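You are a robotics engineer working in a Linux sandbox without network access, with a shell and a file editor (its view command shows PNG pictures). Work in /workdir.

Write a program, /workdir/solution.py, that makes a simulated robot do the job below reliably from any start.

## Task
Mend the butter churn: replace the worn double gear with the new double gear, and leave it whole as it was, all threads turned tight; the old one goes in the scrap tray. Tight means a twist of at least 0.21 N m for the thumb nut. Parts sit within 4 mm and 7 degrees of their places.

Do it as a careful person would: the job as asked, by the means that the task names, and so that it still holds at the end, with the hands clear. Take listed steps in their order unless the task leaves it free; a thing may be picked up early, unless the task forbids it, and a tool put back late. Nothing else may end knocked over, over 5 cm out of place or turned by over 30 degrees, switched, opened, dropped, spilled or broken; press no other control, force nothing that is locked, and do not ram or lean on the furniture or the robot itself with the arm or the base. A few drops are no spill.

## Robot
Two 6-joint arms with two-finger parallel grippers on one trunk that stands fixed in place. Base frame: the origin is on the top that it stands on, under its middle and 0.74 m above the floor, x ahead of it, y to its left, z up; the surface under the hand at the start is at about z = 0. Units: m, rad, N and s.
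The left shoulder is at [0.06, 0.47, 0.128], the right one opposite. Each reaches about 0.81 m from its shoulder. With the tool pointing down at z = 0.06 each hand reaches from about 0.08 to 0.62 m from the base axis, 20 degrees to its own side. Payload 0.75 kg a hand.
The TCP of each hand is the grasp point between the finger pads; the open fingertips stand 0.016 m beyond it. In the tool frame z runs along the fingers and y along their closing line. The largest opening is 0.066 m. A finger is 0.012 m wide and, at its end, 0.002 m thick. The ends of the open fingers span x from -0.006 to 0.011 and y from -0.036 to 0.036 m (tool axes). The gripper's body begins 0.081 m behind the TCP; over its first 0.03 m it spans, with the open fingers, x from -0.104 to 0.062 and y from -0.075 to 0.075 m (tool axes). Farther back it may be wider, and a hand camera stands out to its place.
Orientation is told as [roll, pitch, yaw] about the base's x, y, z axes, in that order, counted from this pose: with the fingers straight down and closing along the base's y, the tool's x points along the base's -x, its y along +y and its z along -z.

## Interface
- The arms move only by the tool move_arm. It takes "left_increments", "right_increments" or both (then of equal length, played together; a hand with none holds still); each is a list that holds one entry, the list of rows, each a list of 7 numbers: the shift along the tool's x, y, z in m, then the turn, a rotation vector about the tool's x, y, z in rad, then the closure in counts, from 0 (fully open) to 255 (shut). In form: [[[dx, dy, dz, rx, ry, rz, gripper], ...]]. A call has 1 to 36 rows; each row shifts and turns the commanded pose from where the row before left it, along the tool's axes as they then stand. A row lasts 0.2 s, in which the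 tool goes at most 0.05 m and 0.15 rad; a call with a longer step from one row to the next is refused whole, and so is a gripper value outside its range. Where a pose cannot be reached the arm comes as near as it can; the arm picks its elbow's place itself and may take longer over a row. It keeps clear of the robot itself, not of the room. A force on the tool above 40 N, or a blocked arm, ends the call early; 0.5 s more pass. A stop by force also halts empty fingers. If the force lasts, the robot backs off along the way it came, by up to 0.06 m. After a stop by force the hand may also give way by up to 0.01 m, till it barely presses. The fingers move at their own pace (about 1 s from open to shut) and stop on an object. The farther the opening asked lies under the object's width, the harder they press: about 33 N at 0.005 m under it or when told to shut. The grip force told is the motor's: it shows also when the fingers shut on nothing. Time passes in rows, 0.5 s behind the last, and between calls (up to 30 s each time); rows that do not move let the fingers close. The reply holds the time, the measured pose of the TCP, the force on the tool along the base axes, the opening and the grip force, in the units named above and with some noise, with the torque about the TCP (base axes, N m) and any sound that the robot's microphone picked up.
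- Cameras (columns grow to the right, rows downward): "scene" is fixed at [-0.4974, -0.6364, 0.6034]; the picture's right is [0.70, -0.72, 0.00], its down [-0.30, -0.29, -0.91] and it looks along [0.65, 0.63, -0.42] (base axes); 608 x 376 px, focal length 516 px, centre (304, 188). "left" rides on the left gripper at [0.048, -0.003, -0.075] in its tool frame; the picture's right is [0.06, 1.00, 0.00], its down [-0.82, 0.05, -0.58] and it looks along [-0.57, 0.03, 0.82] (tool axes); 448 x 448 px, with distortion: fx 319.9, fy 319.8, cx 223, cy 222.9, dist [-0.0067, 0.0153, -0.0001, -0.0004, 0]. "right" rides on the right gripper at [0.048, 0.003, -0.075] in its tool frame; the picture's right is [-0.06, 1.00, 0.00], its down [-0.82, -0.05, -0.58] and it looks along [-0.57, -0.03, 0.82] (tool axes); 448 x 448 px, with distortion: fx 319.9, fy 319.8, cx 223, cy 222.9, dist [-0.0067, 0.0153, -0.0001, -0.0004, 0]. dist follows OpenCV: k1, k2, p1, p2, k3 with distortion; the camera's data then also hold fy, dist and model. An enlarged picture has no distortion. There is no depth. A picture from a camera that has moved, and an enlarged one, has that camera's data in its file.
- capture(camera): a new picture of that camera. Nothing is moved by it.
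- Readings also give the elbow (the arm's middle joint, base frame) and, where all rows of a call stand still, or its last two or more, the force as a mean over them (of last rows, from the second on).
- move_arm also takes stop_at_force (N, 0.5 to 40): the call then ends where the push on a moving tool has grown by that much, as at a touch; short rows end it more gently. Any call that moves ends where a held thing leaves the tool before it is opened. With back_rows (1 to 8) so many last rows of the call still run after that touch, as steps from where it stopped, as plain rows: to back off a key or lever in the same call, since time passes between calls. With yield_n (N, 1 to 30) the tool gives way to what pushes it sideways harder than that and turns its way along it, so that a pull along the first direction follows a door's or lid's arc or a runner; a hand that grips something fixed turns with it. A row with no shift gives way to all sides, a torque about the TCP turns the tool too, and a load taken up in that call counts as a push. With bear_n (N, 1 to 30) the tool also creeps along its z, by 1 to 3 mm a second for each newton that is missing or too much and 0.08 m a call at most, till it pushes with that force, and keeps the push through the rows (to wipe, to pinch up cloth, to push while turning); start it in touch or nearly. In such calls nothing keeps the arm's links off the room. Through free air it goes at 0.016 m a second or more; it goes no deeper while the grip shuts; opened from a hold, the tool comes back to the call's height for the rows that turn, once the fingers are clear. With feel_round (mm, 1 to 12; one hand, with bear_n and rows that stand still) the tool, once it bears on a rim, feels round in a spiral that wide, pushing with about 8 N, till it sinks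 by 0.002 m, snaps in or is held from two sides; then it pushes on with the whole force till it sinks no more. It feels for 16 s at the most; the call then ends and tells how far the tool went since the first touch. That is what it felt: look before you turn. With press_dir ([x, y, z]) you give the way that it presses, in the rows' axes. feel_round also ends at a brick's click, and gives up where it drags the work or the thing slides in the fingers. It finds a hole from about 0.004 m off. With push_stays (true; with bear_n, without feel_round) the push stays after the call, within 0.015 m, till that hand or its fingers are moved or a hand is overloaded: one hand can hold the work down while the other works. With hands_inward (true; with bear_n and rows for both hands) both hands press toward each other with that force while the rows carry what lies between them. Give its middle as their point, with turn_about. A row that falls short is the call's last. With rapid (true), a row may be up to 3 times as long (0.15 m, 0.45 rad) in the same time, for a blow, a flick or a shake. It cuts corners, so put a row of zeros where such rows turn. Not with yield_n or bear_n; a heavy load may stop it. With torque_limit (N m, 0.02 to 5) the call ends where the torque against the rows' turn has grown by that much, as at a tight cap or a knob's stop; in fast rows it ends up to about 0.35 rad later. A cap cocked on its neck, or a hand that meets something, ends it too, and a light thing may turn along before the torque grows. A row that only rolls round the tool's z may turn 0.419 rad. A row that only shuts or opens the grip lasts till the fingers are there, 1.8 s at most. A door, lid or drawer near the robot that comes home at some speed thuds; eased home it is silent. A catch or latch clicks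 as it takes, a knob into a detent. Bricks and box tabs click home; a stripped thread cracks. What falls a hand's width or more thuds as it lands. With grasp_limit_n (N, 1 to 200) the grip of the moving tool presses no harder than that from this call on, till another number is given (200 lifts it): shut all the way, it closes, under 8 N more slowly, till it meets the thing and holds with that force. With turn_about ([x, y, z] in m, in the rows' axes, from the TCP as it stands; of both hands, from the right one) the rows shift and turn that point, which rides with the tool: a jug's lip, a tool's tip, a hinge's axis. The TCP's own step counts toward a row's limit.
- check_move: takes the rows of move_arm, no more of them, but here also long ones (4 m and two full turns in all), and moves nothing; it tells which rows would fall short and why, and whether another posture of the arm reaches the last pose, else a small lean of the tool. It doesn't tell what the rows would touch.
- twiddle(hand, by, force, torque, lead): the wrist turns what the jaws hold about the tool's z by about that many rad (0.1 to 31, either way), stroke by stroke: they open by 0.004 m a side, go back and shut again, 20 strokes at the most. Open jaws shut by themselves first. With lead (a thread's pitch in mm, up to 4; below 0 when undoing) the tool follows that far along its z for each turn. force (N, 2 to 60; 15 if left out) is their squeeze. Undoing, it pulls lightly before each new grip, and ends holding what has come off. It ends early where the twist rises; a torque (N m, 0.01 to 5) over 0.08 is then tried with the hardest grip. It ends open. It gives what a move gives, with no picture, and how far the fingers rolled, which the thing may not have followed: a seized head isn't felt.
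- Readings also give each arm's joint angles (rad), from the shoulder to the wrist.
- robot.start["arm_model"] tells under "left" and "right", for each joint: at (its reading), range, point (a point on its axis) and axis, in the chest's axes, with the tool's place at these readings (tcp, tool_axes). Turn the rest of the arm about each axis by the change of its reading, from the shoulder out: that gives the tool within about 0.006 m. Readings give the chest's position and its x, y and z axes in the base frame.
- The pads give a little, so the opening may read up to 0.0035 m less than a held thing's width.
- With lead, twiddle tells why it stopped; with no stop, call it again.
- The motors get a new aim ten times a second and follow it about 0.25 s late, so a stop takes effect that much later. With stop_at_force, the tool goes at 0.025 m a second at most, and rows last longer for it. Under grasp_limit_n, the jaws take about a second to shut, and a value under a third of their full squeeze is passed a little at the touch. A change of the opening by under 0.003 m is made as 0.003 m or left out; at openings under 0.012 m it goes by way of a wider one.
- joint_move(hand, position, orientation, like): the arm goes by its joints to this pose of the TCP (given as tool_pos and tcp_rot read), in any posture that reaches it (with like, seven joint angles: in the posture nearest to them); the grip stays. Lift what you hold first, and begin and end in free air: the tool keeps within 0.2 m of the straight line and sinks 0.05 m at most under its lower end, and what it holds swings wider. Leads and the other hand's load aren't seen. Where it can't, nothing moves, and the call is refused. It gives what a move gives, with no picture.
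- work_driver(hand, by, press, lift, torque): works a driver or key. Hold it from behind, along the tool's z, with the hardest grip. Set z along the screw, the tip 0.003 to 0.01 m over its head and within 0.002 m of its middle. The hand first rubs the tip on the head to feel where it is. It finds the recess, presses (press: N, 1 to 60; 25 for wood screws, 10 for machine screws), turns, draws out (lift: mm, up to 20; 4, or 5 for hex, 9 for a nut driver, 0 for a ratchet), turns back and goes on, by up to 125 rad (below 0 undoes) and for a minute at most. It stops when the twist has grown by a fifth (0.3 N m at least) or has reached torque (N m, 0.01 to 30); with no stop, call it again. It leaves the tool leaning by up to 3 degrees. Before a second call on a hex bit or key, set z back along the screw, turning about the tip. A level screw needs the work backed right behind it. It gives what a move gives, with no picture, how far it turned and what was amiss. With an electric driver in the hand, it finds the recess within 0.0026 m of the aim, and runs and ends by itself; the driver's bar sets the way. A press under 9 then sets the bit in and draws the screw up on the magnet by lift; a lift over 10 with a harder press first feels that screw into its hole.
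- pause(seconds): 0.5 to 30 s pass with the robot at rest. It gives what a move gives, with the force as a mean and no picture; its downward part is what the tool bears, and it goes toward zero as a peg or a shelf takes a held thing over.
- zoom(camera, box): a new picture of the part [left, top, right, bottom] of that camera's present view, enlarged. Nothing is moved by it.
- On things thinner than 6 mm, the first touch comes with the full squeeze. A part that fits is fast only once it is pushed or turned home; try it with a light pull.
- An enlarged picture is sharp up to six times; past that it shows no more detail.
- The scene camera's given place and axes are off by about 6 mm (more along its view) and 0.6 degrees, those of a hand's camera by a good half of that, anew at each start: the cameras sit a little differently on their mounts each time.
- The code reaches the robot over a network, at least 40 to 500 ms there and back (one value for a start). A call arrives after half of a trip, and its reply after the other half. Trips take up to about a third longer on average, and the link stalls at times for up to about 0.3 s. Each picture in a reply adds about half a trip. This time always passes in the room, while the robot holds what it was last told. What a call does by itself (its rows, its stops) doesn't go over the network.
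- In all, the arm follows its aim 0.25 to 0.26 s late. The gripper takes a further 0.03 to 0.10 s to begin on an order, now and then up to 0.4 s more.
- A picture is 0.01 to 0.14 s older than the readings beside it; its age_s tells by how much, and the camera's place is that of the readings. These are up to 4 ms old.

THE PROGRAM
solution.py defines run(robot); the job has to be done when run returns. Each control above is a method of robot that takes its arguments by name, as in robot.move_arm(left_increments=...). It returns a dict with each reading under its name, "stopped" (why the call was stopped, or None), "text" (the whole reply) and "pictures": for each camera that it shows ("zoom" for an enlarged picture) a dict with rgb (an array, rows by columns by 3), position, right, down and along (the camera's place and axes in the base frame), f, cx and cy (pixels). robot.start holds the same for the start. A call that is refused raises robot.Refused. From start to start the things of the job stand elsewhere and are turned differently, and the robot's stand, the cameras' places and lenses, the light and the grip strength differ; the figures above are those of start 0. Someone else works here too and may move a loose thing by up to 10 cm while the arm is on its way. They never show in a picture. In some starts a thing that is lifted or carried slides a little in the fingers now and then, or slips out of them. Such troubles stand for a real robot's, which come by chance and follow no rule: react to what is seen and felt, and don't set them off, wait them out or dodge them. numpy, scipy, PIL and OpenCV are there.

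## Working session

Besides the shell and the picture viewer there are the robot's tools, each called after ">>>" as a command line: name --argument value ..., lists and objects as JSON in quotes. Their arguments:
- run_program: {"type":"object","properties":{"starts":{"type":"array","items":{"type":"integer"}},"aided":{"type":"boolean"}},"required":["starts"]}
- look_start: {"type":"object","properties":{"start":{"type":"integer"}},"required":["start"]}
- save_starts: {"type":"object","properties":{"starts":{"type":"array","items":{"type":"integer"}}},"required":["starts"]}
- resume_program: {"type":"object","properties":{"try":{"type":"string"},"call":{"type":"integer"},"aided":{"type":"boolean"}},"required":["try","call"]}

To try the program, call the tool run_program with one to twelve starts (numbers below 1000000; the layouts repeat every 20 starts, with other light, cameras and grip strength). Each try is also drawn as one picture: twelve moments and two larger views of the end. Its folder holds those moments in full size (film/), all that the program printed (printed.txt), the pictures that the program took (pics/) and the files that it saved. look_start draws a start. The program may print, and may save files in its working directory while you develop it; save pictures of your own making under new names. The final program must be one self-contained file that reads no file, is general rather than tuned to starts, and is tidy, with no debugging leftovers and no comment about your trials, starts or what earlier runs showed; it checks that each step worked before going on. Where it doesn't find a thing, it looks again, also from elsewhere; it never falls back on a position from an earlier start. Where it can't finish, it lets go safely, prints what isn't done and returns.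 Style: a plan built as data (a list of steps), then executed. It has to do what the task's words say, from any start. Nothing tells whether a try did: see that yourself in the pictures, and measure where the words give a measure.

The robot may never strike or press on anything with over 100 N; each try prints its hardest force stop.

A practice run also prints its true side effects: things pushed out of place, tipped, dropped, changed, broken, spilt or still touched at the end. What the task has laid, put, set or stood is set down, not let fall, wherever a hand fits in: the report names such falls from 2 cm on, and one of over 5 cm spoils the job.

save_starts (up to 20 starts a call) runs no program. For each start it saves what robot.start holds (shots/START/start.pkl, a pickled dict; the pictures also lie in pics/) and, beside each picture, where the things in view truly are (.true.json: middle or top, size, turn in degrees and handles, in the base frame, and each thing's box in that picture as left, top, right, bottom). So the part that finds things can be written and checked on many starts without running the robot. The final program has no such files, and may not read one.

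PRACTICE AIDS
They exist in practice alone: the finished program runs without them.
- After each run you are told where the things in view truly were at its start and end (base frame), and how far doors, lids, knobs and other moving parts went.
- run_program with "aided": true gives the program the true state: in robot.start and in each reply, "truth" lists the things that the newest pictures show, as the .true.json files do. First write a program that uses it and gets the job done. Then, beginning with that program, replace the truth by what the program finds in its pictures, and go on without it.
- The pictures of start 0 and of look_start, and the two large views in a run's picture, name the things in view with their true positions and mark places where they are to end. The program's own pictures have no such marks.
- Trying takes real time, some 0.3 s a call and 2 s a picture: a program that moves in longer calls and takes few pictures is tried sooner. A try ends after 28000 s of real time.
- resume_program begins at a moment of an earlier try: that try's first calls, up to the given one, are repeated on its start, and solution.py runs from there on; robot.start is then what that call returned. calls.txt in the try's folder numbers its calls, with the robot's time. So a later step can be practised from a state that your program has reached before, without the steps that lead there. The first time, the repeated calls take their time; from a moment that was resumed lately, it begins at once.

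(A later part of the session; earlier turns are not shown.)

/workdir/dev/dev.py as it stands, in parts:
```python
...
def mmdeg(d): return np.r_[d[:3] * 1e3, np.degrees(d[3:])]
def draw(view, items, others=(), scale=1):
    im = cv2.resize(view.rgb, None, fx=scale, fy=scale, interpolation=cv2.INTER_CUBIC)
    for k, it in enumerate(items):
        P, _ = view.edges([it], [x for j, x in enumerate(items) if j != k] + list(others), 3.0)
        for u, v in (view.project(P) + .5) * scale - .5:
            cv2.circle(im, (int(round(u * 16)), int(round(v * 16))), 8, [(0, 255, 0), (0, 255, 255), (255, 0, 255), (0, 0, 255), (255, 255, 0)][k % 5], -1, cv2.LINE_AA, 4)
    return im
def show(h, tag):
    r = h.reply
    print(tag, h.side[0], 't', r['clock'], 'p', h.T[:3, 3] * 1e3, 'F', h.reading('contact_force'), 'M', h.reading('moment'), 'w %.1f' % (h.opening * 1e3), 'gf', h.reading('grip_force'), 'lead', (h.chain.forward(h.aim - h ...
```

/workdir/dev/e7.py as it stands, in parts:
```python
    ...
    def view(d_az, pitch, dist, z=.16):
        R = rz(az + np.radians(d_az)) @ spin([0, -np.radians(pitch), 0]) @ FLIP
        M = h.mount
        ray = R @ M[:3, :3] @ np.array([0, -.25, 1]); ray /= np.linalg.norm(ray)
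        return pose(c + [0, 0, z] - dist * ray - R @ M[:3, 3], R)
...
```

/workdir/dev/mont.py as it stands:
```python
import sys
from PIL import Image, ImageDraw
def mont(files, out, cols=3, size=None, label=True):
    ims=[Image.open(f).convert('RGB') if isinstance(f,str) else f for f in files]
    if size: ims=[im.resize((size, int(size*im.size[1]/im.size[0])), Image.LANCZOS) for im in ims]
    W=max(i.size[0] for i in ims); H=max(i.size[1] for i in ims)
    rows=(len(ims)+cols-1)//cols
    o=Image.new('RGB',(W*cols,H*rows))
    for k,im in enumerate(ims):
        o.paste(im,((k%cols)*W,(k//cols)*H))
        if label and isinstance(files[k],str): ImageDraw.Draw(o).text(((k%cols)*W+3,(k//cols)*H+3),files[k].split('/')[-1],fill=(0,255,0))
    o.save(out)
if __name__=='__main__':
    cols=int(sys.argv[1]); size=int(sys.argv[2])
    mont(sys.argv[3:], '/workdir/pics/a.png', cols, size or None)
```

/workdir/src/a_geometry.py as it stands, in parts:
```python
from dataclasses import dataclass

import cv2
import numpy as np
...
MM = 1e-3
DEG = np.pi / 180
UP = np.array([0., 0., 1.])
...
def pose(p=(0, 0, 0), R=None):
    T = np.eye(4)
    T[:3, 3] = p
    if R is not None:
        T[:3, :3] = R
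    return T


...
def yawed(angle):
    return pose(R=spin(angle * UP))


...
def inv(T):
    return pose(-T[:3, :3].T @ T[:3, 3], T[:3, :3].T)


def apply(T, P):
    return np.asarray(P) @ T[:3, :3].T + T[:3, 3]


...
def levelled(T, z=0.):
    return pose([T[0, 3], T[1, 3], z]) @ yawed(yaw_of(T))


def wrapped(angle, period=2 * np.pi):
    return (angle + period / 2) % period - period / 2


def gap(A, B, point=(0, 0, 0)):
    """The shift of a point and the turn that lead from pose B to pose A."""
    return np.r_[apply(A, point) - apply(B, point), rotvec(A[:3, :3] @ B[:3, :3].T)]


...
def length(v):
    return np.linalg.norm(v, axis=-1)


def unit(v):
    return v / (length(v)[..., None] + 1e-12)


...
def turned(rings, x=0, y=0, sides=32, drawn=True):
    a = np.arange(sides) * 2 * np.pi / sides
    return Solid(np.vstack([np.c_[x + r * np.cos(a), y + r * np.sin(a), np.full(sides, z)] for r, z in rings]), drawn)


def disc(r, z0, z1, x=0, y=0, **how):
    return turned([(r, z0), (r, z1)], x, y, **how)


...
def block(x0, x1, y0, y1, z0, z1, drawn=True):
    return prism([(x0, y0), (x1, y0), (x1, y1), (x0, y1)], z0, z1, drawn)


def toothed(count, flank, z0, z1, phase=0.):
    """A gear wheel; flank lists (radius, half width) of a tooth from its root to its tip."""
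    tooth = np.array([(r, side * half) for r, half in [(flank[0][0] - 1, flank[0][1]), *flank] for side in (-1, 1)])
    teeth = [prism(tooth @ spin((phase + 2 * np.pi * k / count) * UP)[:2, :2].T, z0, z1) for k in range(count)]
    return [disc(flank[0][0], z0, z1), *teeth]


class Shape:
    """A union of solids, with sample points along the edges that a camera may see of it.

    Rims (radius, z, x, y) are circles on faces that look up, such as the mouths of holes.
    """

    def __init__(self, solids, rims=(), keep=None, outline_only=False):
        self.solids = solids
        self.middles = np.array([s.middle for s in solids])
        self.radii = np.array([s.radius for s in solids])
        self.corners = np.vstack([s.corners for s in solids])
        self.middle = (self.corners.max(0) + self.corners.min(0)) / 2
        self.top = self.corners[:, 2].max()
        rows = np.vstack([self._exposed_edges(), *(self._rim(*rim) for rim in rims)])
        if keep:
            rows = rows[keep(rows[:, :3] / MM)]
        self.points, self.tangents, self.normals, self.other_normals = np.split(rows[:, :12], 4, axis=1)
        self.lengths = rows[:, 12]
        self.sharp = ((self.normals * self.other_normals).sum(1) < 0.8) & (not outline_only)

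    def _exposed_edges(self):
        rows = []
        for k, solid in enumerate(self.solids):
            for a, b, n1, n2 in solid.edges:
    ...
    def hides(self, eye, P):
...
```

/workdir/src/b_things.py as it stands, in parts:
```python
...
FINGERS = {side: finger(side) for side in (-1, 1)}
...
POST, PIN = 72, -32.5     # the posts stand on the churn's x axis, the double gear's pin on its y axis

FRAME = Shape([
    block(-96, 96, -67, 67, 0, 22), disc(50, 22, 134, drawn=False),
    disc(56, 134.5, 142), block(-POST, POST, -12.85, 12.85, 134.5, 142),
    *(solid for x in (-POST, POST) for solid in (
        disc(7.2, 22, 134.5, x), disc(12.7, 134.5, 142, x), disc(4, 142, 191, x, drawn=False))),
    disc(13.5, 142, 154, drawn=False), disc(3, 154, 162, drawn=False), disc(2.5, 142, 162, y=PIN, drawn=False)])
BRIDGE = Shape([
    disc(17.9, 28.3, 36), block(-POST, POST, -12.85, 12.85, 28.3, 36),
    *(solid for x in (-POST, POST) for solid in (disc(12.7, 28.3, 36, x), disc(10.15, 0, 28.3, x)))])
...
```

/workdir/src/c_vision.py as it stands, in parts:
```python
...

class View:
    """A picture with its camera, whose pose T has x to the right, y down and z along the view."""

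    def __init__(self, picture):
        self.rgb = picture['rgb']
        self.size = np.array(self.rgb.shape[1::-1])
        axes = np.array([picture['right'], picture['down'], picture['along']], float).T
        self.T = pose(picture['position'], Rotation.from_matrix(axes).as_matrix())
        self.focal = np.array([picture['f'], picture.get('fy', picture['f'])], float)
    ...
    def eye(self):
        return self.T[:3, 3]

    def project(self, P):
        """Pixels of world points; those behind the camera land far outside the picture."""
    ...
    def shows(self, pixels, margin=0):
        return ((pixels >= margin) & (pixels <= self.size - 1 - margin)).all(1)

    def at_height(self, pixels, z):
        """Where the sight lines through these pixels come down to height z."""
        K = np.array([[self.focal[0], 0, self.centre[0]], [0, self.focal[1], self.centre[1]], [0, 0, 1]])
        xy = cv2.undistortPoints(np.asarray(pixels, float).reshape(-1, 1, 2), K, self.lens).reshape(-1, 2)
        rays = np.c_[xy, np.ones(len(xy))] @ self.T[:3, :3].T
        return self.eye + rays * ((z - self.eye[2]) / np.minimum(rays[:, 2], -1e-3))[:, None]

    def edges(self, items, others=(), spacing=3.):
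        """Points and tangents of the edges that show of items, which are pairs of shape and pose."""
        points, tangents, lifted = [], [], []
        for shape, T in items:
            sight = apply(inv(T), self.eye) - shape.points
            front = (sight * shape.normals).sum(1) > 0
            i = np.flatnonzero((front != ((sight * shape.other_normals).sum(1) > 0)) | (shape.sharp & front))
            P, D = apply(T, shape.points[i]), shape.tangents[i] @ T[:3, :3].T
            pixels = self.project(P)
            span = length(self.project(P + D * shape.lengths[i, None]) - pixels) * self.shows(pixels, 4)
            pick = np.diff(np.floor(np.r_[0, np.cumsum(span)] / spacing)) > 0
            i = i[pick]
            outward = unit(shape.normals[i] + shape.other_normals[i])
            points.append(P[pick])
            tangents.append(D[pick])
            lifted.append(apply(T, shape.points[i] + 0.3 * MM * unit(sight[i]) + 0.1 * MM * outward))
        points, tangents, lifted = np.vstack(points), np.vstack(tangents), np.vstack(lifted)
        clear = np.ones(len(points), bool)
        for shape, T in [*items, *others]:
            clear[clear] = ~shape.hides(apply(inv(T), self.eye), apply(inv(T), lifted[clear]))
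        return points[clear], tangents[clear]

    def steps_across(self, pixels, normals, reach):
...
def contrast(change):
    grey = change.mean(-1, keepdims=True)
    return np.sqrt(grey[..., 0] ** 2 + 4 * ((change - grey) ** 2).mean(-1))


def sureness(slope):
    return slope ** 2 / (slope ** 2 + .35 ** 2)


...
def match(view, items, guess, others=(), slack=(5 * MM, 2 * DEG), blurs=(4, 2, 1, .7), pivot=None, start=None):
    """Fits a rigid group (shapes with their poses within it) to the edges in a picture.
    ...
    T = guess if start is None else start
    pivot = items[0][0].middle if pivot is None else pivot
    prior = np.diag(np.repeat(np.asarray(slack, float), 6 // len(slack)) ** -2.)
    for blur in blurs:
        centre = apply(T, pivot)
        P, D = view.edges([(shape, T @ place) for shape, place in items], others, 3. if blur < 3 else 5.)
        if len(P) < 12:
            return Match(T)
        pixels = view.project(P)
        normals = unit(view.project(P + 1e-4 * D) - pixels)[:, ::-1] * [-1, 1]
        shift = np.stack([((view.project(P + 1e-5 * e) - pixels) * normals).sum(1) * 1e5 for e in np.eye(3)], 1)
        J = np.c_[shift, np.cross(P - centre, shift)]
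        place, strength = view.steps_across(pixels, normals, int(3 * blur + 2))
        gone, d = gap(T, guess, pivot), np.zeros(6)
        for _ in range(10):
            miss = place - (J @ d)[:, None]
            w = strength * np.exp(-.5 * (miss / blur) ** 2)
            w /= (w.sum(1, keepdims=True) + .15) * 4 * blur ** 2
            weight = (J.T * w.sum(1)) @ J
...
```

View /workdir/runs/011_start2/film.png

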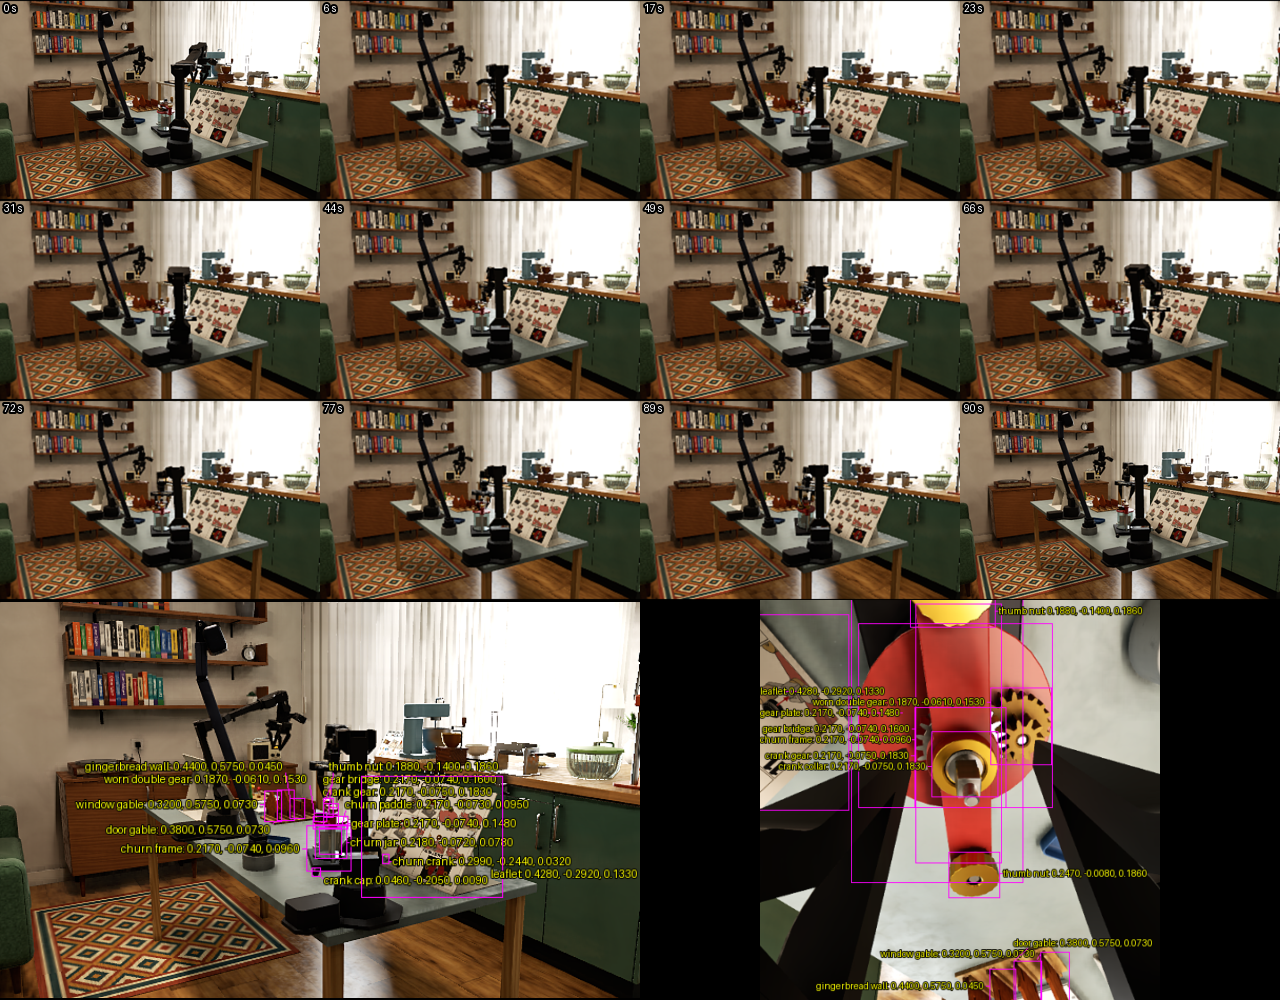

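```bash
cd /workdir && cat > dev/lib.py <<'EOF'
import sys, pickle, glob, json, os, time
_src = ''.join(open(f).read() for f in sorted(glob.glob('/workdir/src/[a-z]_*.py')))
exec(compile(_src + open('/workdir/dev/dev.py').read(), 'all', 'exec'))
sys.path.insert(0, '/workdir/dev')
from mont import mont
def logview(e):
    v = View.__new__(View); v.rgb = e['rgb']; v.size = np.array(v.rgb.shape[1::-1]); v.T = e['T'].copy(); v.focal = e['focal']; v.centre = e['centre']; v.lens = e['lens']
    v.tone = np.sqrt(cv2.GaussianBlur(v.rgb.astype(np.float32), (0, 0), 0.7) + 8)
    v.fingers = [(FINGERS[s], T) for s, T in zip(FINGERS, e['fingers'])]
    return v
def save(ims, cols, size=None, name='/workdir/pics/a.png'):
    mont([Image.fromarray(i) for i in ims], name, cols, size)
EOF
cat > dev/t8.py <<'EOF'
exec(open('/workdir/dev/lib.py').read())
L = pickle.load(open('/workdir/runs/011_start2/log.pkl','rb'))
ims=[]
for e in L[:4]:
    v=logview(e); ims.append(draw(v,[(FRAME,e['C']),(BRIDGE,e['C']@pose([0,0,.142]))]))
    print(e['tool'][:3,3])
save(ims,4,400)
EOF
python3 dev/t8.py; nproc; cat runs/011_start2/calls.txt | head -12 | cut -c1-200
```

```text
[ 0.13 -0.16  0.38]
[ 0.24 -0.12  0.28]
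[ 0.15 -0.1   0.29]
[ 0.16 -0.19  0.28]
2
1 0.1 s capture
2 3.0 s move_arm
3 3.1 s capture
4 5.9 s move_arm
5 6.1 s capture
6 10.9 s move_arm
7 11.1 s capture
8 13.9 s move_arm
9 14.1 s capture
10 17.4 s move_arm
11 17.6 s capture
12 17.8 s capture
```

View /workdir/pics/a.png

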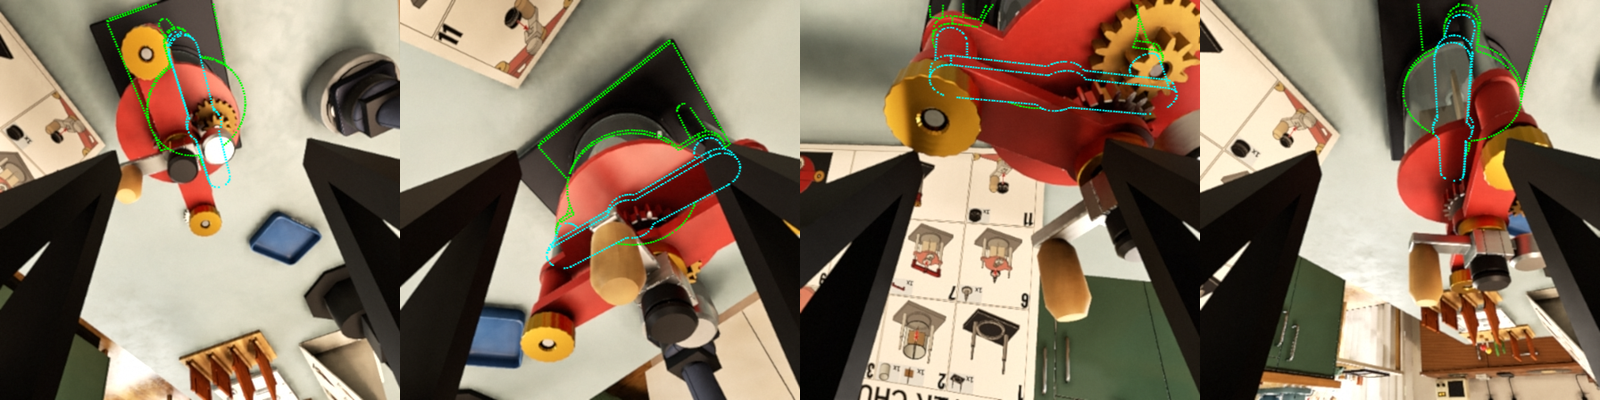

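```bash
cd /workdir && ls runs/ && for d in runs/00[3-9]* runs/010*; do echo $d $(ls $d/pics | grep -c png); done; python3 - <<'EOF'
import pickle, json, glob
s=pickle.load(open('/workdir/shots/3/start.pkl','rb')); print(s.keys())
print(glob.glob('/workdir/shots/3/*'), glob.glob('/workdir/shots/3/pics/*'))
for k in range(20):
    out=[]
    for cam in ('left','right'):
        f=glob.glob(f'/workdir/shots/{k}/pics/*{cam}.true.json')[0]
        t=json.load(open(f)); t=t if isinstance(t,list) else t.get('things',t)
        out.append([x['name'] for x in t if x['name'] in ('gear plate','new double gear','churn scrap','scrap tray')])
    print(k,out)
print(t[0])
EOF
```

```text
002_start1
003_start17
004_start17
005_start8
006_start16
007_start17
008_start16
008_start4
009_start17
010_start10
010_start13
010_start19
010_start2
011_start2
runs/003_start17 10
runs/004_start17 8
runs/005_start8 15
runs/006_start16 27
runs/007_start17 12
runs/008_start16 3
runs/008_start4 3
runs/009_start17 11
runs/010_start10 22
runs/010_start13 22
runs/010_start19 22
runs/010_start2 22
dict_keys(['stopped', 'text', 'clock', 'left_tool_pos', 'left_tcp_rot', 'left_contact_force', 'left_moment', 'left_gripper_width', 'left_grip_force', 'left_joint angles', 'left_elbow', 'right_tool_pos', 'right_tcp_rot', 'right_contact_force', 'right_moment', 'right_gripper_width', 'right_grip_force', 'right_joint angles', 'right_elbow', 'chest position', 'chest axes', 'pictures', 'arm_model'])
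['/workdir/shots/3/start.pkl', '/workdir/shots/3/pics'] ['/workdir/shots/3/pics/000_scene.png', '/workdir/shots/3/pics/000_left.json', '/workdir/shots/3/pics/000_left.png', '/workdir/shots/3/pics/000_scene.json', '/workdir/shots/3/pics/000_scene.true.json', '/workdir/shots/3/pics/000_right.true.json', '/workdir/shots/3/pics/000_right.png', '/workdir/shots/3/pics/000_left.true.json', '/workdir/shots/3/pics/000_right.json']
0 [['gear plate', 'new double gear'], ['gear plate', 'new double gear']]
1 [['gear plate', 'new double gear', 'churn scrap'], ['gear plate', 'new double gear', 'churn scrap']]
2 [['gear plate', 'new double gear'], ['gear plate', 'new double gear']]
3 [['gear plate', 'new double gear', 'churn scrap'], ['gear plate', 'new double gear', 'churn scrap']]
4 [['gear plate', 'new double gear'], ['gear plate', 'new double gear']]
5 [['gear plate', 'new double gear'], ['gear plate', 'new double gear']]
6 [['gear plate', 'new double gear', 'churn scrap'], ['gear plate', 'new double gear', 'churn scrap']]
7 [['gear plate', 'new double gear', 'churn scrap'], ['gear plate', 'new double gear', 'churn scrap']]
8 [['gear plate', 'new double gear', 'churn scrap', 'scrap tray'], ['gear plate', 'new double gear', 'churn scrap', 'scrap tray']]
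9 [['gear plate', 'new double gear', 'churn scrap'], ['gear plate', 'new double gear', 'churn scrap']]
10 [['gear plate', 'new double gear', 'churn scrap'], ['gear plate', 'new double gear', 'churn scrap']]
11 [['gear plate', 'new double gear', 'churn scrap'], ['gear plate', 'new double gear', 'churn scrap']]
12 [['gear plate', 'new double gear', 'churn scrap'], ['gear plate', 'new double gear', 'churn scrap']]
13 [['gear plate', 'new double gear', 'churn scrap'], ['gear plate', 'new double gear', 'churn scrap']]
14 [['gear plate', 'new double gear'], ['gear plate', 'new double gear']]
15 [['gear plate', 'new double gear', 'churn scrap'], ['gear plate', 'new double gear', 'churn scrap']]
16 [['gear plate', 'new double gear', 'churn scrap'], ['gear plate', 'new double gear', 'churn scrap']]
17 [['gear plate', 'new double gear', 'churn scrap'], ['gear plate', 'new double gear', 'churn scrap']]
18 [['gear plate', 'new double gear', 'churn scrap'], ['gear plate', 'new double gear', 'churn scrap']]
19 [['gear plate', 'new double gear'], ['gear plate', 'new double gear']]
{'name': 'churn frame', 'centre': [0.092, -0.194, 0.096], 'size': [0.194, 0.136, 0.191], 'yaw': -115.0, 'tilt': 0, 'foot_top_z': [0.0, 0.191]}
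```

```bash
cd /workdir && python3 - <<'EOF'
import pickle, json, glob, collections
names=collections.Counter()
for k in range(20):
    t=json.load(open(f'/workdir/shots/{k}/pics/000_scene.true.json')); t=t if isinstance(t,list) else t.get('things',t)
    own=('churn frame','churn jar','churn paddle','gear plate','crank gear','gear bridge','churn crank','crank cap','thumb nut','worn double gear','crank collar')
    print(k,[(x['name'],x['centre'][:2]) for x in t if x['name'] not in own and 'gable' not in x['name'] and 'ginger' not in x['name'] and 'biscuit' not in x['name']], [(x['centre'][:2],x['yaw']) for x in t if x['name']=='churn frame'])
    if k==8: print([x for x in t if 'scrap' in x['name']])
EOF
```

```text
0 [('new double gear', [0.123, -0.028]), ('leaflet', [0.377, -0.234])] [([0.046, -0.198], -58.0)]Traceback (most recent call last):
  File "<stdin>", line 6, in <module>
KeyError: 'centre'
```

```bash
cd /workdir && python3 - <<'EOF'
import pickle, json, glob, collections
for k in range(20):
    t=json.load(open(f'/workdir/shots/{k}/pics/000_scene.true.json')); t=t if isinstance(t,list) else t.get('things',t)
    own=('churn frame','churn jar','churn paddle','gear plate','crank gear','gear bridge','churn crank','crank cap','thumb nut','worn double gear','crank collar')
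    print(k,[(x['name'][:9],x.get('centre',x.get('top',[0,0]))[:2]) for x in t if x['name'] not in own and 'gable' not in x['name'] and 'ginger' not in x['name'] and 'biscuit' not in x['name']], [(x['centre'][:2],x['yaw']) for x in t if x['name']=='churn frame'])
    if k==8: print([x for x in t if 'scrap' in x['name']])
EOF
```

```text
0 [('new doubl', [0.123, -0.028]), ('leaflet', [0.377, -0.234])] [([0.046, -0.198], -58.0)]
1 [('small gea', [0.181, -0.143]), ('new doubl', [0.153, 0.102]), ('churn scr', [0.309, 0.089])] [([0.18, -0.143], -122.0)]
2 [('new doubl', [0.271, 0.092]), ('leaflet', [0.428, -0.292])] [([0.204, -0.103], -101.0)]
3 [('small gea', [0.128, -0.23]), ('new doubl', [0.296, 0.005]), ('churn scr', [0.171, 0.128])] [([0.128, -0.23], -29.0)]
4 [('new doubl', [0.166, 0.026]), ('leaflet', [0.38, -0.319])] [([0.027, -0.202], -74.0)]
5 [('new doubl', [0.15, 0.097]), ('leaflet', [0.297, -0.26])] [([0.053, -0.173], -82.0)]
6 [('new doubl', [0.218, 0.282]), ('churn scr', [0.144, 0.157]), ('leaflet', [0.437, -0.266])] [([0.199, -0.152], -80.0)]
7 [('new doubl', [0.292, 0.142]), ('churn scr', [0.095, 0.141])] [([0.155, -0.159], -128.0)]
8 [('new doubl', [0.36, 0.127]), ('churn scr', [0.056, 0.25]), ('leaflet', [0.478, -0.194]), ('scrap tra', [0.056, 0.25])] [([0.182, -0.007], -48.0)]
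[{'name': 'churn scrap', 'top': [0.056, 0.25, 0.004], 'size': [0.104, 0.084], 'yaw': -73.0}, {'name': 'scrap tray', 'centre': [0.056, 0.25, 0.011], 'size': [0.11, 0.09, 0.022], 'yaw': -73.0, 'tilt': 0, 'foot_top_z': [0.0, 0.022], 'box': [227, 276, 284, 316]}]
9 [('new doubl', [0.242, 0.062]), ('churn scr', [0.041, 0.152])] [([0.134, -0.216], -139.0)]
10 [('new doubl', [0.213, -0.001]), ('churn scr', [0.112, 0.21]), ('leaflet', [0.398, -0.276])] [([0.143, -0.241], -132.0)]
11 [('small gea', [0.154, -0.033]), ('new doubl', [0.173, 0.126]), ('churn scr', [0.008, 0.164])] [([0.154, -0.033], -89.0)]
12 [('new doubl', [0.114, 0.107]), ('churn scr', [0.256, 0.082])] [([0.132, -0.213], -21.0)]
13 [('new doubl', [0.091, -0.029]), ('churn scr', [0.07, 0.245]), ('leaflet', [0.412, -0.281])] [([0.156, -0.223], -70.0)]
14 [('new doubl', [0.111, 0.035]), ('leaflet', [0.391, -0.305])] [([0.091, -0.206], -35.0)]
15 [('new doubl', [0.125, 0.109]), ('churn scr', [0.11, 0.26]), ('leaflet', [0.433, -0.196])] [([0.144, -0.185], -46.0)]
16 [('new doubl', [0.221, 0.149]), ('churn scr', [0.12, 0.11])] [([0.064, -0.24], -73.0)]
17 [('new doubl', [0.142, 0.153]), ('churn scr', [0.194, -0.016]), ('leaflet', [0.436, -0.205])] [([0.112, -0.23], -71.0)]
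18 [('new doubl', [0.041, 0.159]), ('churn scr', [0.142, 0.011]), ('leaflet', [0.393, -0.214])] [([0.081, -0.226], -71.0)]
19 [('new doubl', [0.224, 0.085]), ('leaflet', [0.424, -0.348])] [([0.092, -0.194], -115.0)]
```

```bash
cd /workdir && python3 - <<'EOF'
import re
p='src/a_geometry.py'; s=open(p).read()
s=s.replace('''    Rims (radius, z, x, y) are circles on faces that look up, such as the mouths of holes.
    """

    def __init__(self, solids, rims=(), keep=None, outline_only=False):
        self.solids = solids
''','''    Rims (radius, z, x, y) are circles on faces that look up, such as the mouths of holes.
    The skin is a set of points just inside the borders of those faces, where its tint shows.
    """

    def __init__(self, solids, tint=None, rims=(), keep=None, outline_only=False):
        self.solids, self.tint = solids, tint
''')
s=s.replace('''        self.sharp = ((self.normals * self.other_normals).sum(1) < 0.8) & (not outline_only)
''','''        self.sharp = ((self.normals * self.other_normals).sum(1) < 0.8) & (not outline_only)
        outward = unit((self.normals + self.other_normals) * [1, 1, 0])
        on_top = (np.maximum(self.normals, self.other_normals)[:, 2] > .95) & outward.any(1)
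        self.skin = (self.points - 1.5 * MM * outward + .2 * MM * UP)[on_top][::8]
''')
open(p,'w').write(s)

p='src/b_things.py'; s=open(p).read()
a=s.index('FRAME = Shape'); 
s=s[:a]+'''BASE = Shape([block(-96, 96, -67, 67, 0, 22), disc(50, 22, 134, drawn=False),
              *(disc(7.2, 22, 134.5, x) for x in (-POST, POST))])

PLATE = Shape([
    disc(56, 134.5, 142), block(-POST, POST, -12.85, 12.85, 134.5, 142),
    *(solid for x in (-POST, POST) for solid in (disc(12.7, 134.5, 142, x), disc(4, 142, 191, x, drawn=False))),
    disc(13.5, 142, 154, drawn=False), disc(3, 154, 162, drawn=False), disc(2.5, 142, 162, y=PIN, drawn=False)], 'red')

BRIDGE = Shape([
    disc(17.9, 28.3, 36), block(-POST, POST, -12.85, 12.85, 28.3, 36),
    *(solid for x in (-POST, POST) for solid in (disc(12.7, 28.3, 36, x), disc(10.15, 0, 28.3, x)))], 'red')

NUT = Shape([disc(10, 0, 5), disc(14.72, 5, 15)], 'brass', rims=[(5.3, 15)])
COLLAR = Shape([disc(14.9, 0, 9.3)], 'brass')
CAP = Shape([turned([(10.7, 0), (10.7, 13.4), (9.08, 15.2)])])
CRANK = Shape([
    block(-11.38, 11.38, -11.38, 11.38, 0, 16), block(-6, 6, -20, 47.8, 5.5, 10),
    turned([(10.6, .3), (12.55, 2.3), (12.55, 14.1), (10.6, 16.3)], y=-28),
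    turned([(6, 10), (9.1, 15), (9.1, 37), (6, 42.3)], y=40)])
CRANK_GEAR = Shape([disc(23, 0, 10), disc(8, 10, 33), disc(6, 33, 49), disc(4, 49, 57)])
DOUBLE_GEAR = Shape([*toothed(20, [(17.5, 1.6), (20, 1.3), (21.5, .7)], 0, 10), disc(7, 10, 12),
                     *toothed(10, [(7.5, 1.4), (10, 1.3), (11.6, .6)], 12, 22)])

'''
open(p,'w').write(s)

p='src/c_vision.py'; s=open(p).read()
s=s.replace('''    def edges(self, items, others=(), spacing=3.):''','''    @cached_property
    def tints(self):
        hue, sat, light = cv2.split(cv2.cvtColor(cv2.GaussianBlur(self.rgb, (0, 0), 1).astype(np.float32), cv2.COLOR_RGB2HSV))
        return {name: (np.abs(wrapped(hue - middle, 360)) < spread) & (sat > least) & (light > 30)
                for name, (middle, spread, least) in TINTS.items()}

    @cached_property
    def ridges(self):
        """For each of eight directions, how much more edge runs across it at a pixel than round about."""
        dx, dy = (cv2.Sobel(self.tone, -1, *order, scale=1 / 8) for order in ((1, 0), (0, 1)))
        slopes = np.array([contrast(dx * np.cos(a) + dy * np.sin(a)) for a in np.arange(8) * np.pi / 8], np.float32)
        maps = sureness(slopes) * (slopes / (slopes.max(0) + 1e-6)) ** 8
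        maps = [cv2.dilate(m, np.ones((3, 3))) for m in maps]
        return [cv2.GaussianBlur(m, (0, 0), 1.5) - cv2.GaussianBlur(m, (0, 0), 8) for m in maps]

    def unhidden(self, P, items):
        clear = self.shows(self.project(P), 1)
        for shape, T in items:
            clear[clear] = ~shape.hides(apply(inv(T), self.eye), apply(inv(T), P[clear]))
        return clear

    def skins(self, items, others=()):
        """For each tinted item, the mask of its tint and the pixels at which that should show."""
        for shape, T in items:
            if shape.tint:
                P = apply(T, shape.skin)
                yield self.tints[shape.tint], self.project(P[self.unhidden(P, [*items, *others])]).round().astype(int)

    def tint_share(self, items, others=()):
        hits = [mask[v, u] for mask, pixels in self.skins(items, others) for u, v in pixels]
        return np.mean(hits) if hits else 1.

    def across(self, P, D):
        """The pixels of edge points and the directions across the edges there."""
        pixels = self.project(P)
        return pixels, unit(self.project(P + 1e-4 * D) - pixels)[:, ::-1] * [-1, 1]

    def edges(self, items, others=(), spacing=3.):''')
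s=s.replace('''        points, tangents, lifted = np.vstack(points), np.vstack(tangents), np.vstack(lifted)
        clear = np.ones(len(points), bool)
        for shape, T in [*items, *others]:
            clear[clear] = ~shape.hides(apply(inv(T), self.eye), apply(inv(T), lifted[clear]))
        return points[clear], tangents[clear]
''','''        clear = self.unhidden(np.vstack(lifted), [*items, *others])
        return np.vstack(points)[clear], np.vstack(tangents)[clear]
''')
s=s.replace('''        pixels = view.project(P)
        normals = unit(view.project(P + 1e-4 * D) - pixels)[:, ::-1] * [-1, 1]
''','''        pixels, normals = view.across(P, D)
''')
s=s.replace('''class View:''','''TINTS = dict(red=(4, 16, .4), brass=(40, 16, .5), blue=(215, 30, .3))  # hue, its spread, least saturation


class View:''')
s+='''
def slid(view, items, guess, others, reach):
    """Slides the group over the table, by up to reach pixels, to where its edges and tints agree best."""
    placed = [(shape, guess @ place) for shape, place in items]
    pixels, normals = view.across(*view.edges(placed, others, 4.))
    if len(pixels) < 12:
        return -1, guess
    ways = np.round(np.arctan2(normals[:, 1], normals[:, 0]) * 8 / np.pi).astype(int) % 8

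    def total(image, pixels):
        image = np.pad(image.astype(np.float32), reach)
        return sum(image[v:v + 2 * reach + 1, u:u + 2 * reach + 1] for u, v in pixels)

    merit = sum(total(view.ridges[k], pixels[ways == k].round().astype(int)) for k in range(8)) / (len(pixels) + 20)
    skins = list(view.skins(placed, others))
    merit = merit + sum(total(*skin) for skin in skins) * .3 / (sum(len(p) for _, p in skins) + 5)
    v, u = np.unravel_index(merit.argmax(), merit.shape)
    centre = apply(guess, items[0][0].middle)
    there = view.at_height(view.project(centre) + [u - reach, v - reach], centre[2])[0]
    return merit.max(), pose(there - centre) @ guess


def search(view, items, guesses, others, reach, slack, tries=3):
    """The best fit near any of several rough guesses."""
    starts = sorted((slid(view, items, guess, others, reach) for guess in guesses), key=lambda s: -s[0])
    fits = [match(view, items, T, others, slack, (3, 2, 2, 1, .7)) for _, T in starts[:tries]]
    for fit in fits:
        fit.score *= view.tint_share([(shape, fit.T @ place) for shape, place in items], others) ** .5
    return max(fits, key=lambda fit: fit.score)


def blobs(view, mask, z, area):
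    """The middles, taken at height z, of the patches of a mask that are roughly as large as area."""
    _, _, stats, middles = cv2.connectedComponentsWithStats(cv2.morphologyEx(mask.astype(np.uint8), cv2.MORPH_CLOSE, np.ones((7, 7))))
    found = []
    for pixels, middle in zip(stats[1:, cv2.CC_STAT_AREA], middles[1:]):
        P = view.at_height(middle + [[0, 0], [1, 0], [0, 1]], z)
        if .2 < pixels * abs(np.cross(P[1] - P[0], P[2] - P[0])[2]) / area < 4 and length(P[0] - view.eye) < .9:
            found.append(P[0] * [1, 1, 0])
    return found

'''
open(p,'w').write(s)
p='src/a_geometry.py'; s=open(p).read()
s=s.replace("from dataclasses import dataclass\n","from dataclasses import dataclass\nfrom functools import cached_property\n")
open(p,'w').write(s)
EOF
cat > dev/t8.py <<'EOF'
exec(open('/workdir/dev/lib.py').read())
L = pickle.load(open('/workdir/runs/011_start2/log.pkl','rb'))
TOP=[(PLATE,np.eye(4)),(BRIDGE,pose([0,0,.142])),(NUT,pose([.072,0,.178])),(NUT,pose([-.072,0,.178]))]
MID=[(COLLAR,pose([0,0,.178])),(CAP,pose([0,0,.203]))]
ims=[]
views=[logview(e) for e in L[:4]]
for d in ('006_start16','005_start8','009_start17'):
    for f in sorted(glob.glob(f'/workdir/runs/{d}/pics/*right.png'))[1:9:2]:
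        j=json.load(open(f[:-4]+'.json')); j['rgb']=np.array(Image.open(f).convert('RGB')); v=View(j); v.fingers=[]; views.append(v)
for v in views:
    t0=time.time()
    B=blobs(v,v.tints['red'],.15,.011)
    gs=[pose(p)@yawed(a*DEG) for p in B for a in range(0,180,12)]
    if not gs: ims.append(v.rgb); print('none'); continue
    m=search(v,TOP+MID,gs,v.fingers,45,(15*MM,5*DEG))
    print(len(B),'%.2f'%m.score,m.count,mmdeg(gap(m.T,levelled(m.T),[0,0,.16])),'%.2f s'%(time.time()-t0))
    ims.append(draw(v,[(s,m.T@T) for s,T in TOP+MID+[(BASE,np.eye(4))]]))
save(ims,4,330)
EOF
python3 dev/t8.py
```

```text
2 0.28 219 [-14.71   3.95  -1.78  -1.42  -5.28  -0.  ] 0.75 s
1 0.26 195 [-21.18   3.32  -2.4   -1.19  -7.61   0.  ] 0.54 s
1 0.25 239 [-7.86  1.89  8.37 -0.68 -2.81 -0.  ] 0.55 s
3 0.34 147 [ 6.56  4.71 -5.1  -1.69  2.35  0.  ] 0.87 s
none
none
none
1 0.31 319 [-0.51  4.4   0.8  -1.57 -0.18 -0.  ] 0.54 s
2 0.33 140 [-6.13 -3.61  0.55  1.29 -2.2   0.  ] 0.65 s
1 0.25 282 [-11.03   0.14  -2.36  -0.05  -3.95   0.  ] 0.57 s
1 0.15 276 [-5.92 -1.16  0.81  0.42 -2.12 -0.  ] 0.54 s
1 0.18 309 [-2.82  2.64  2.06 -0.95 -1.01  0.  ] 0.54 s
1 0.14 215 [17.05 -5.26  9.28  1.89  6.12 -0.  ] 0.56 s
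1 0.15 198 [19.07 -8.66 10.83  3.11  6.85  0.  ] 0.55 s
```

View /workdir/pics/a.png

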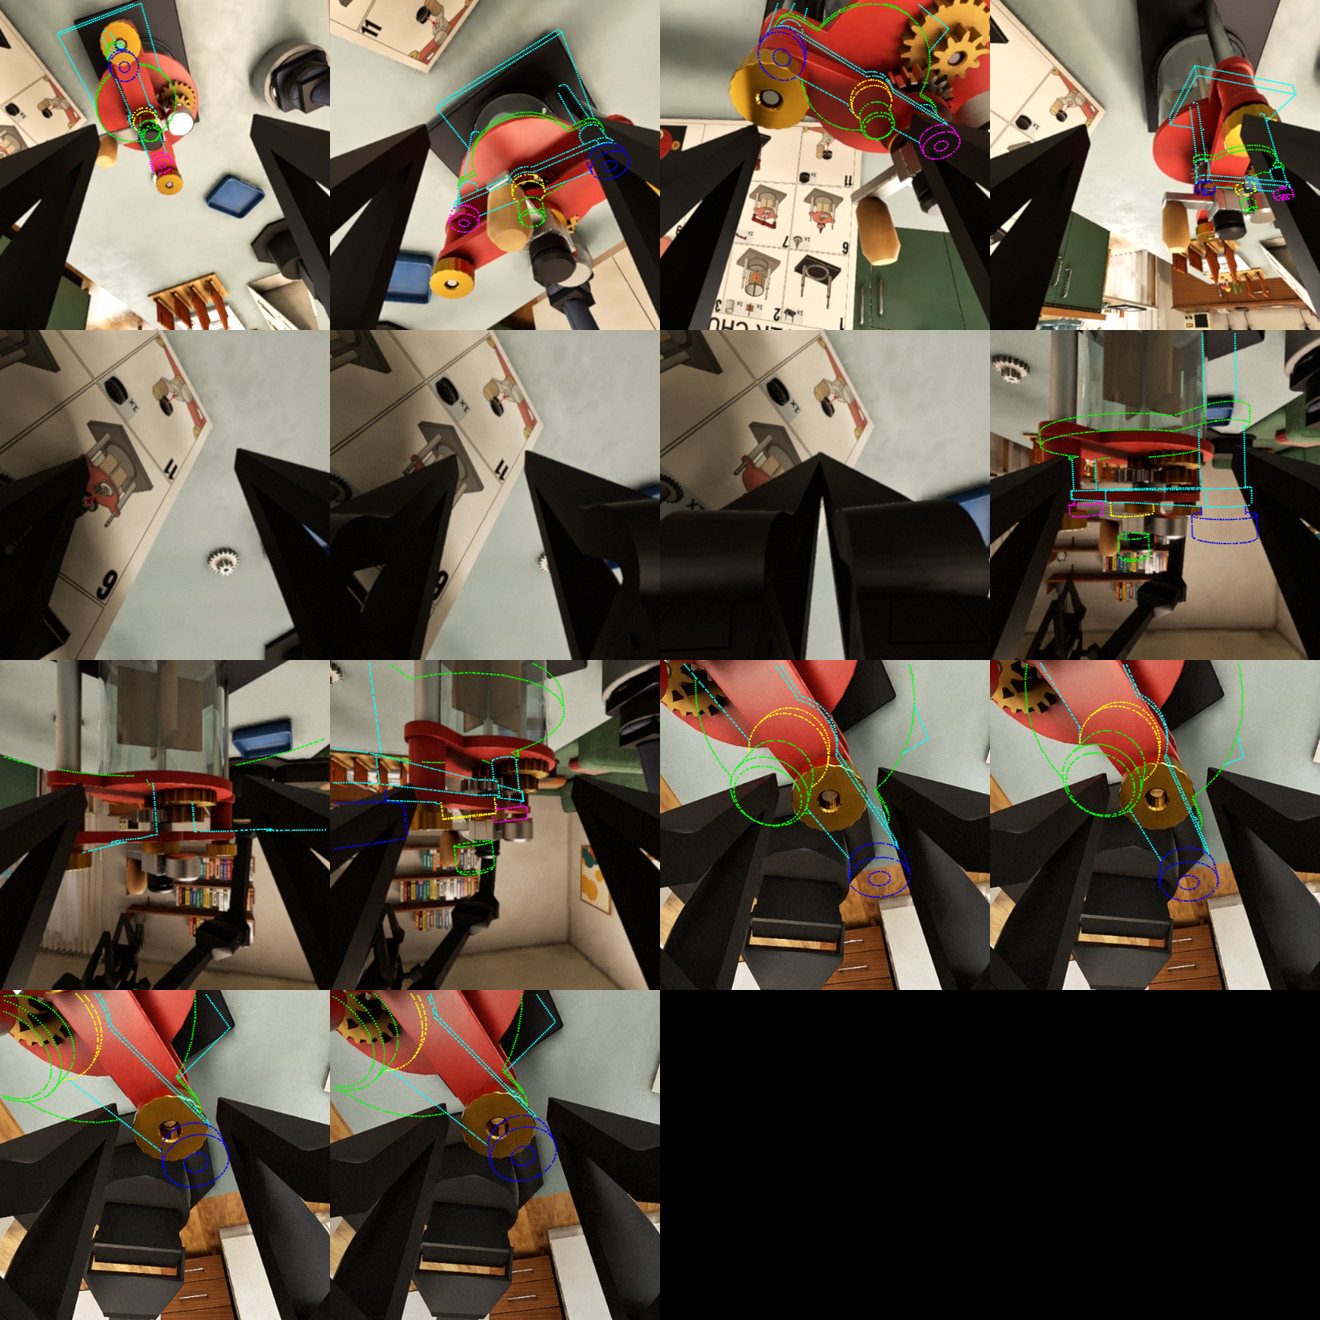

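```bash
cd /workdir && cat >> dev/lib.py <<'EOF'
def fileview(f):
    j = json.load(open(f[:-4] + '.json')); j['rgb'] = np.array(Image.open(f).convert('RGB')); v = View(j); v.fingers = []; return v
EOF
cat > dev/t8.py <<'EOF'
exec(open('/workdir/dev/lib.py').read())
TOP=[(PLATE,np.eye(4)),(BRIDGE,pose([0,0,.142])),(NUT,pose([.072,0,.178])),(NUT,pose([-.072,0,.178]))]
MID=[(COLLAR,pose([0,0,.178])),(CAP,pose([0,0,.203]))]
ims=[]
fs=sorted(glob.glob('/workdir/runs/011_start2/pics/*right.png')); print(fs[:7])
views=[fileview(f) for f in fs[2:6]]
for v in views:
    t0=time.time(); print(v.T[:3,3], v.T[:3,2])
    B=blobs(v,v.tints['red'],.15,.011)
    gs=[pose(p)@yawed(a*DEG) for p in B for a in range(0,180,12)]
    if not gs: ims.append(v.rgb); print('none'); continue
    m=search(v,TOP+MID,gs,v.fingers,45,(15*MM,5*DEG))
    print(len(B),'%.2f'%m.score,m.count,mmdeg(gap(m.T,levelled(m.T),[0,0,.16])),'%.2f s'%(time.time()-t0), apply(m.T,[0,0,.16]))
    ims.append(draw(v,[(s,m.T@T) for s,T in TOP+MID+[(BASE,np.eye(4))]]))
save(ims,4,330)
EOF
python3 dev/t8.py
```

```text
['/workdir/runs/011_start2/pics/000_right.png', '/workdir/runs/011_start2/pics/001_right.png', '/workdir/runs/011_start2/pics/003_right.png', '/workdir/runs/011_start2/pics/006_right.png', '/workdir/runs/011_start2/pics/008_right.png', '/workdir/runs/011_start2/pics/011_right.png', '/workdir/runs/011_start2/pics/014_right.png']
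[ 0.16 -0.18  0.38] [ 0.24  0.52 -0.82]
4 0.42 67 [-1.5  -8.32  3.84  2.98 -0.54 -0.  ] 1.07 s [0.37 0.39 0.16]
[ 0.29 -0.14  0.3 ] [-0.26  0.26 -0.93]
1 0.22 348 [-3.24 -3.57 -2.4   1.28 -1.16 -0.  ] 0.64 s [ 0.21 -0.1   0.16]
[ 0.12 -0.08  0.28] [ 0.79 -0.11 -0.61]
2 0.20 185 [-2.64 -6.74 -0.27  2.41 -0.94 -0.  ] 0.66 s [ 0.2  -0.06  0.16]
[ 0.15 -0.24  0.27] [ 0.4   0.7  -0.59]
3 0.26 131 [ -3.5  -15.74  -0.91   5.65  -1.26   0.  ] 0.86 s [0.29 0.26 0.16]
```

View /workdir/pics/a.png

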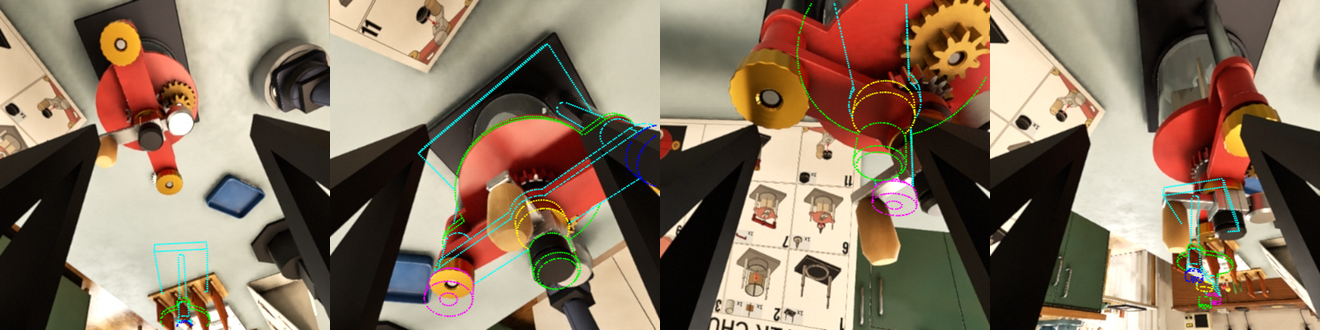

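```bash
cd /workdir && cat > dev/t8.py <<'EOF'
exec(open('/workdir/dev/lib.py').read())
TOP=[(PLATE,np.eye(4)),(BRIDGE,pose([0,0,.142])),(NUT,pose([.072,0,.178])),(NUT,pose([-.072,0,.178]))]
MID=[(COLLAR,pose([0,0,.178])),(CAP,pose([0,0,.203]))]
ims=[]
fs=sorted(glob.glob('/workdir/runs/011_start2/pics/*right.png'))
v=fileview(fs[2]); C=pose([.204,-.103,0])@yawed(-101*DEG)
print(blobs(v,v.tints['red'],.15,.011))
ims.append(draw(v,[(s,C@T) for s,T in TOP+MID+[(BASE,np.eye(4))]]))
mer,T=slid(v,TOP+MID,C,[],45); print(mer,mmdeg(gap(T,C)))
ims.append(draw(v,[(s,T@P) for s,P in TOP+MID+[(BASE,np.eye(4))]]))
m=match(v,TOP+MID,T,[],(15*MM,5*DEG),(3,2,2,1,.7)); print(m.score,mmdeg(gap(m.T,C,[0,0,.16])), v.tint_share([(s,m.T@P) for s,P in TOP+MID]))
ims.append(draw(v,[(s,m.T@P) for s,P in TOP+MID+[(BASE,np.eye(4))]]))
ims.append((np.stack([v.tints[k] for k in ('red','brass','blue')],-1)*255).astype(np.uint8))
save([i[:280,80:320] for i in ims],4,380)
EOF
python3 dev/t8.py
```

```text
[array([ 0.22, -0.12,  0.  ]), array([0.28, 0.36, 0.  ]), array([0.32, 0.36, 0.  ]), array([0.38, 0.35, 0.  ])]
0.26534557 [17.62 12.49  0.    0.    0.    0.  ]
0.7685459940652819 [14.82  7.36 -5.97 -2.4  -4.75  1.82] 0.8368421052631579
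```

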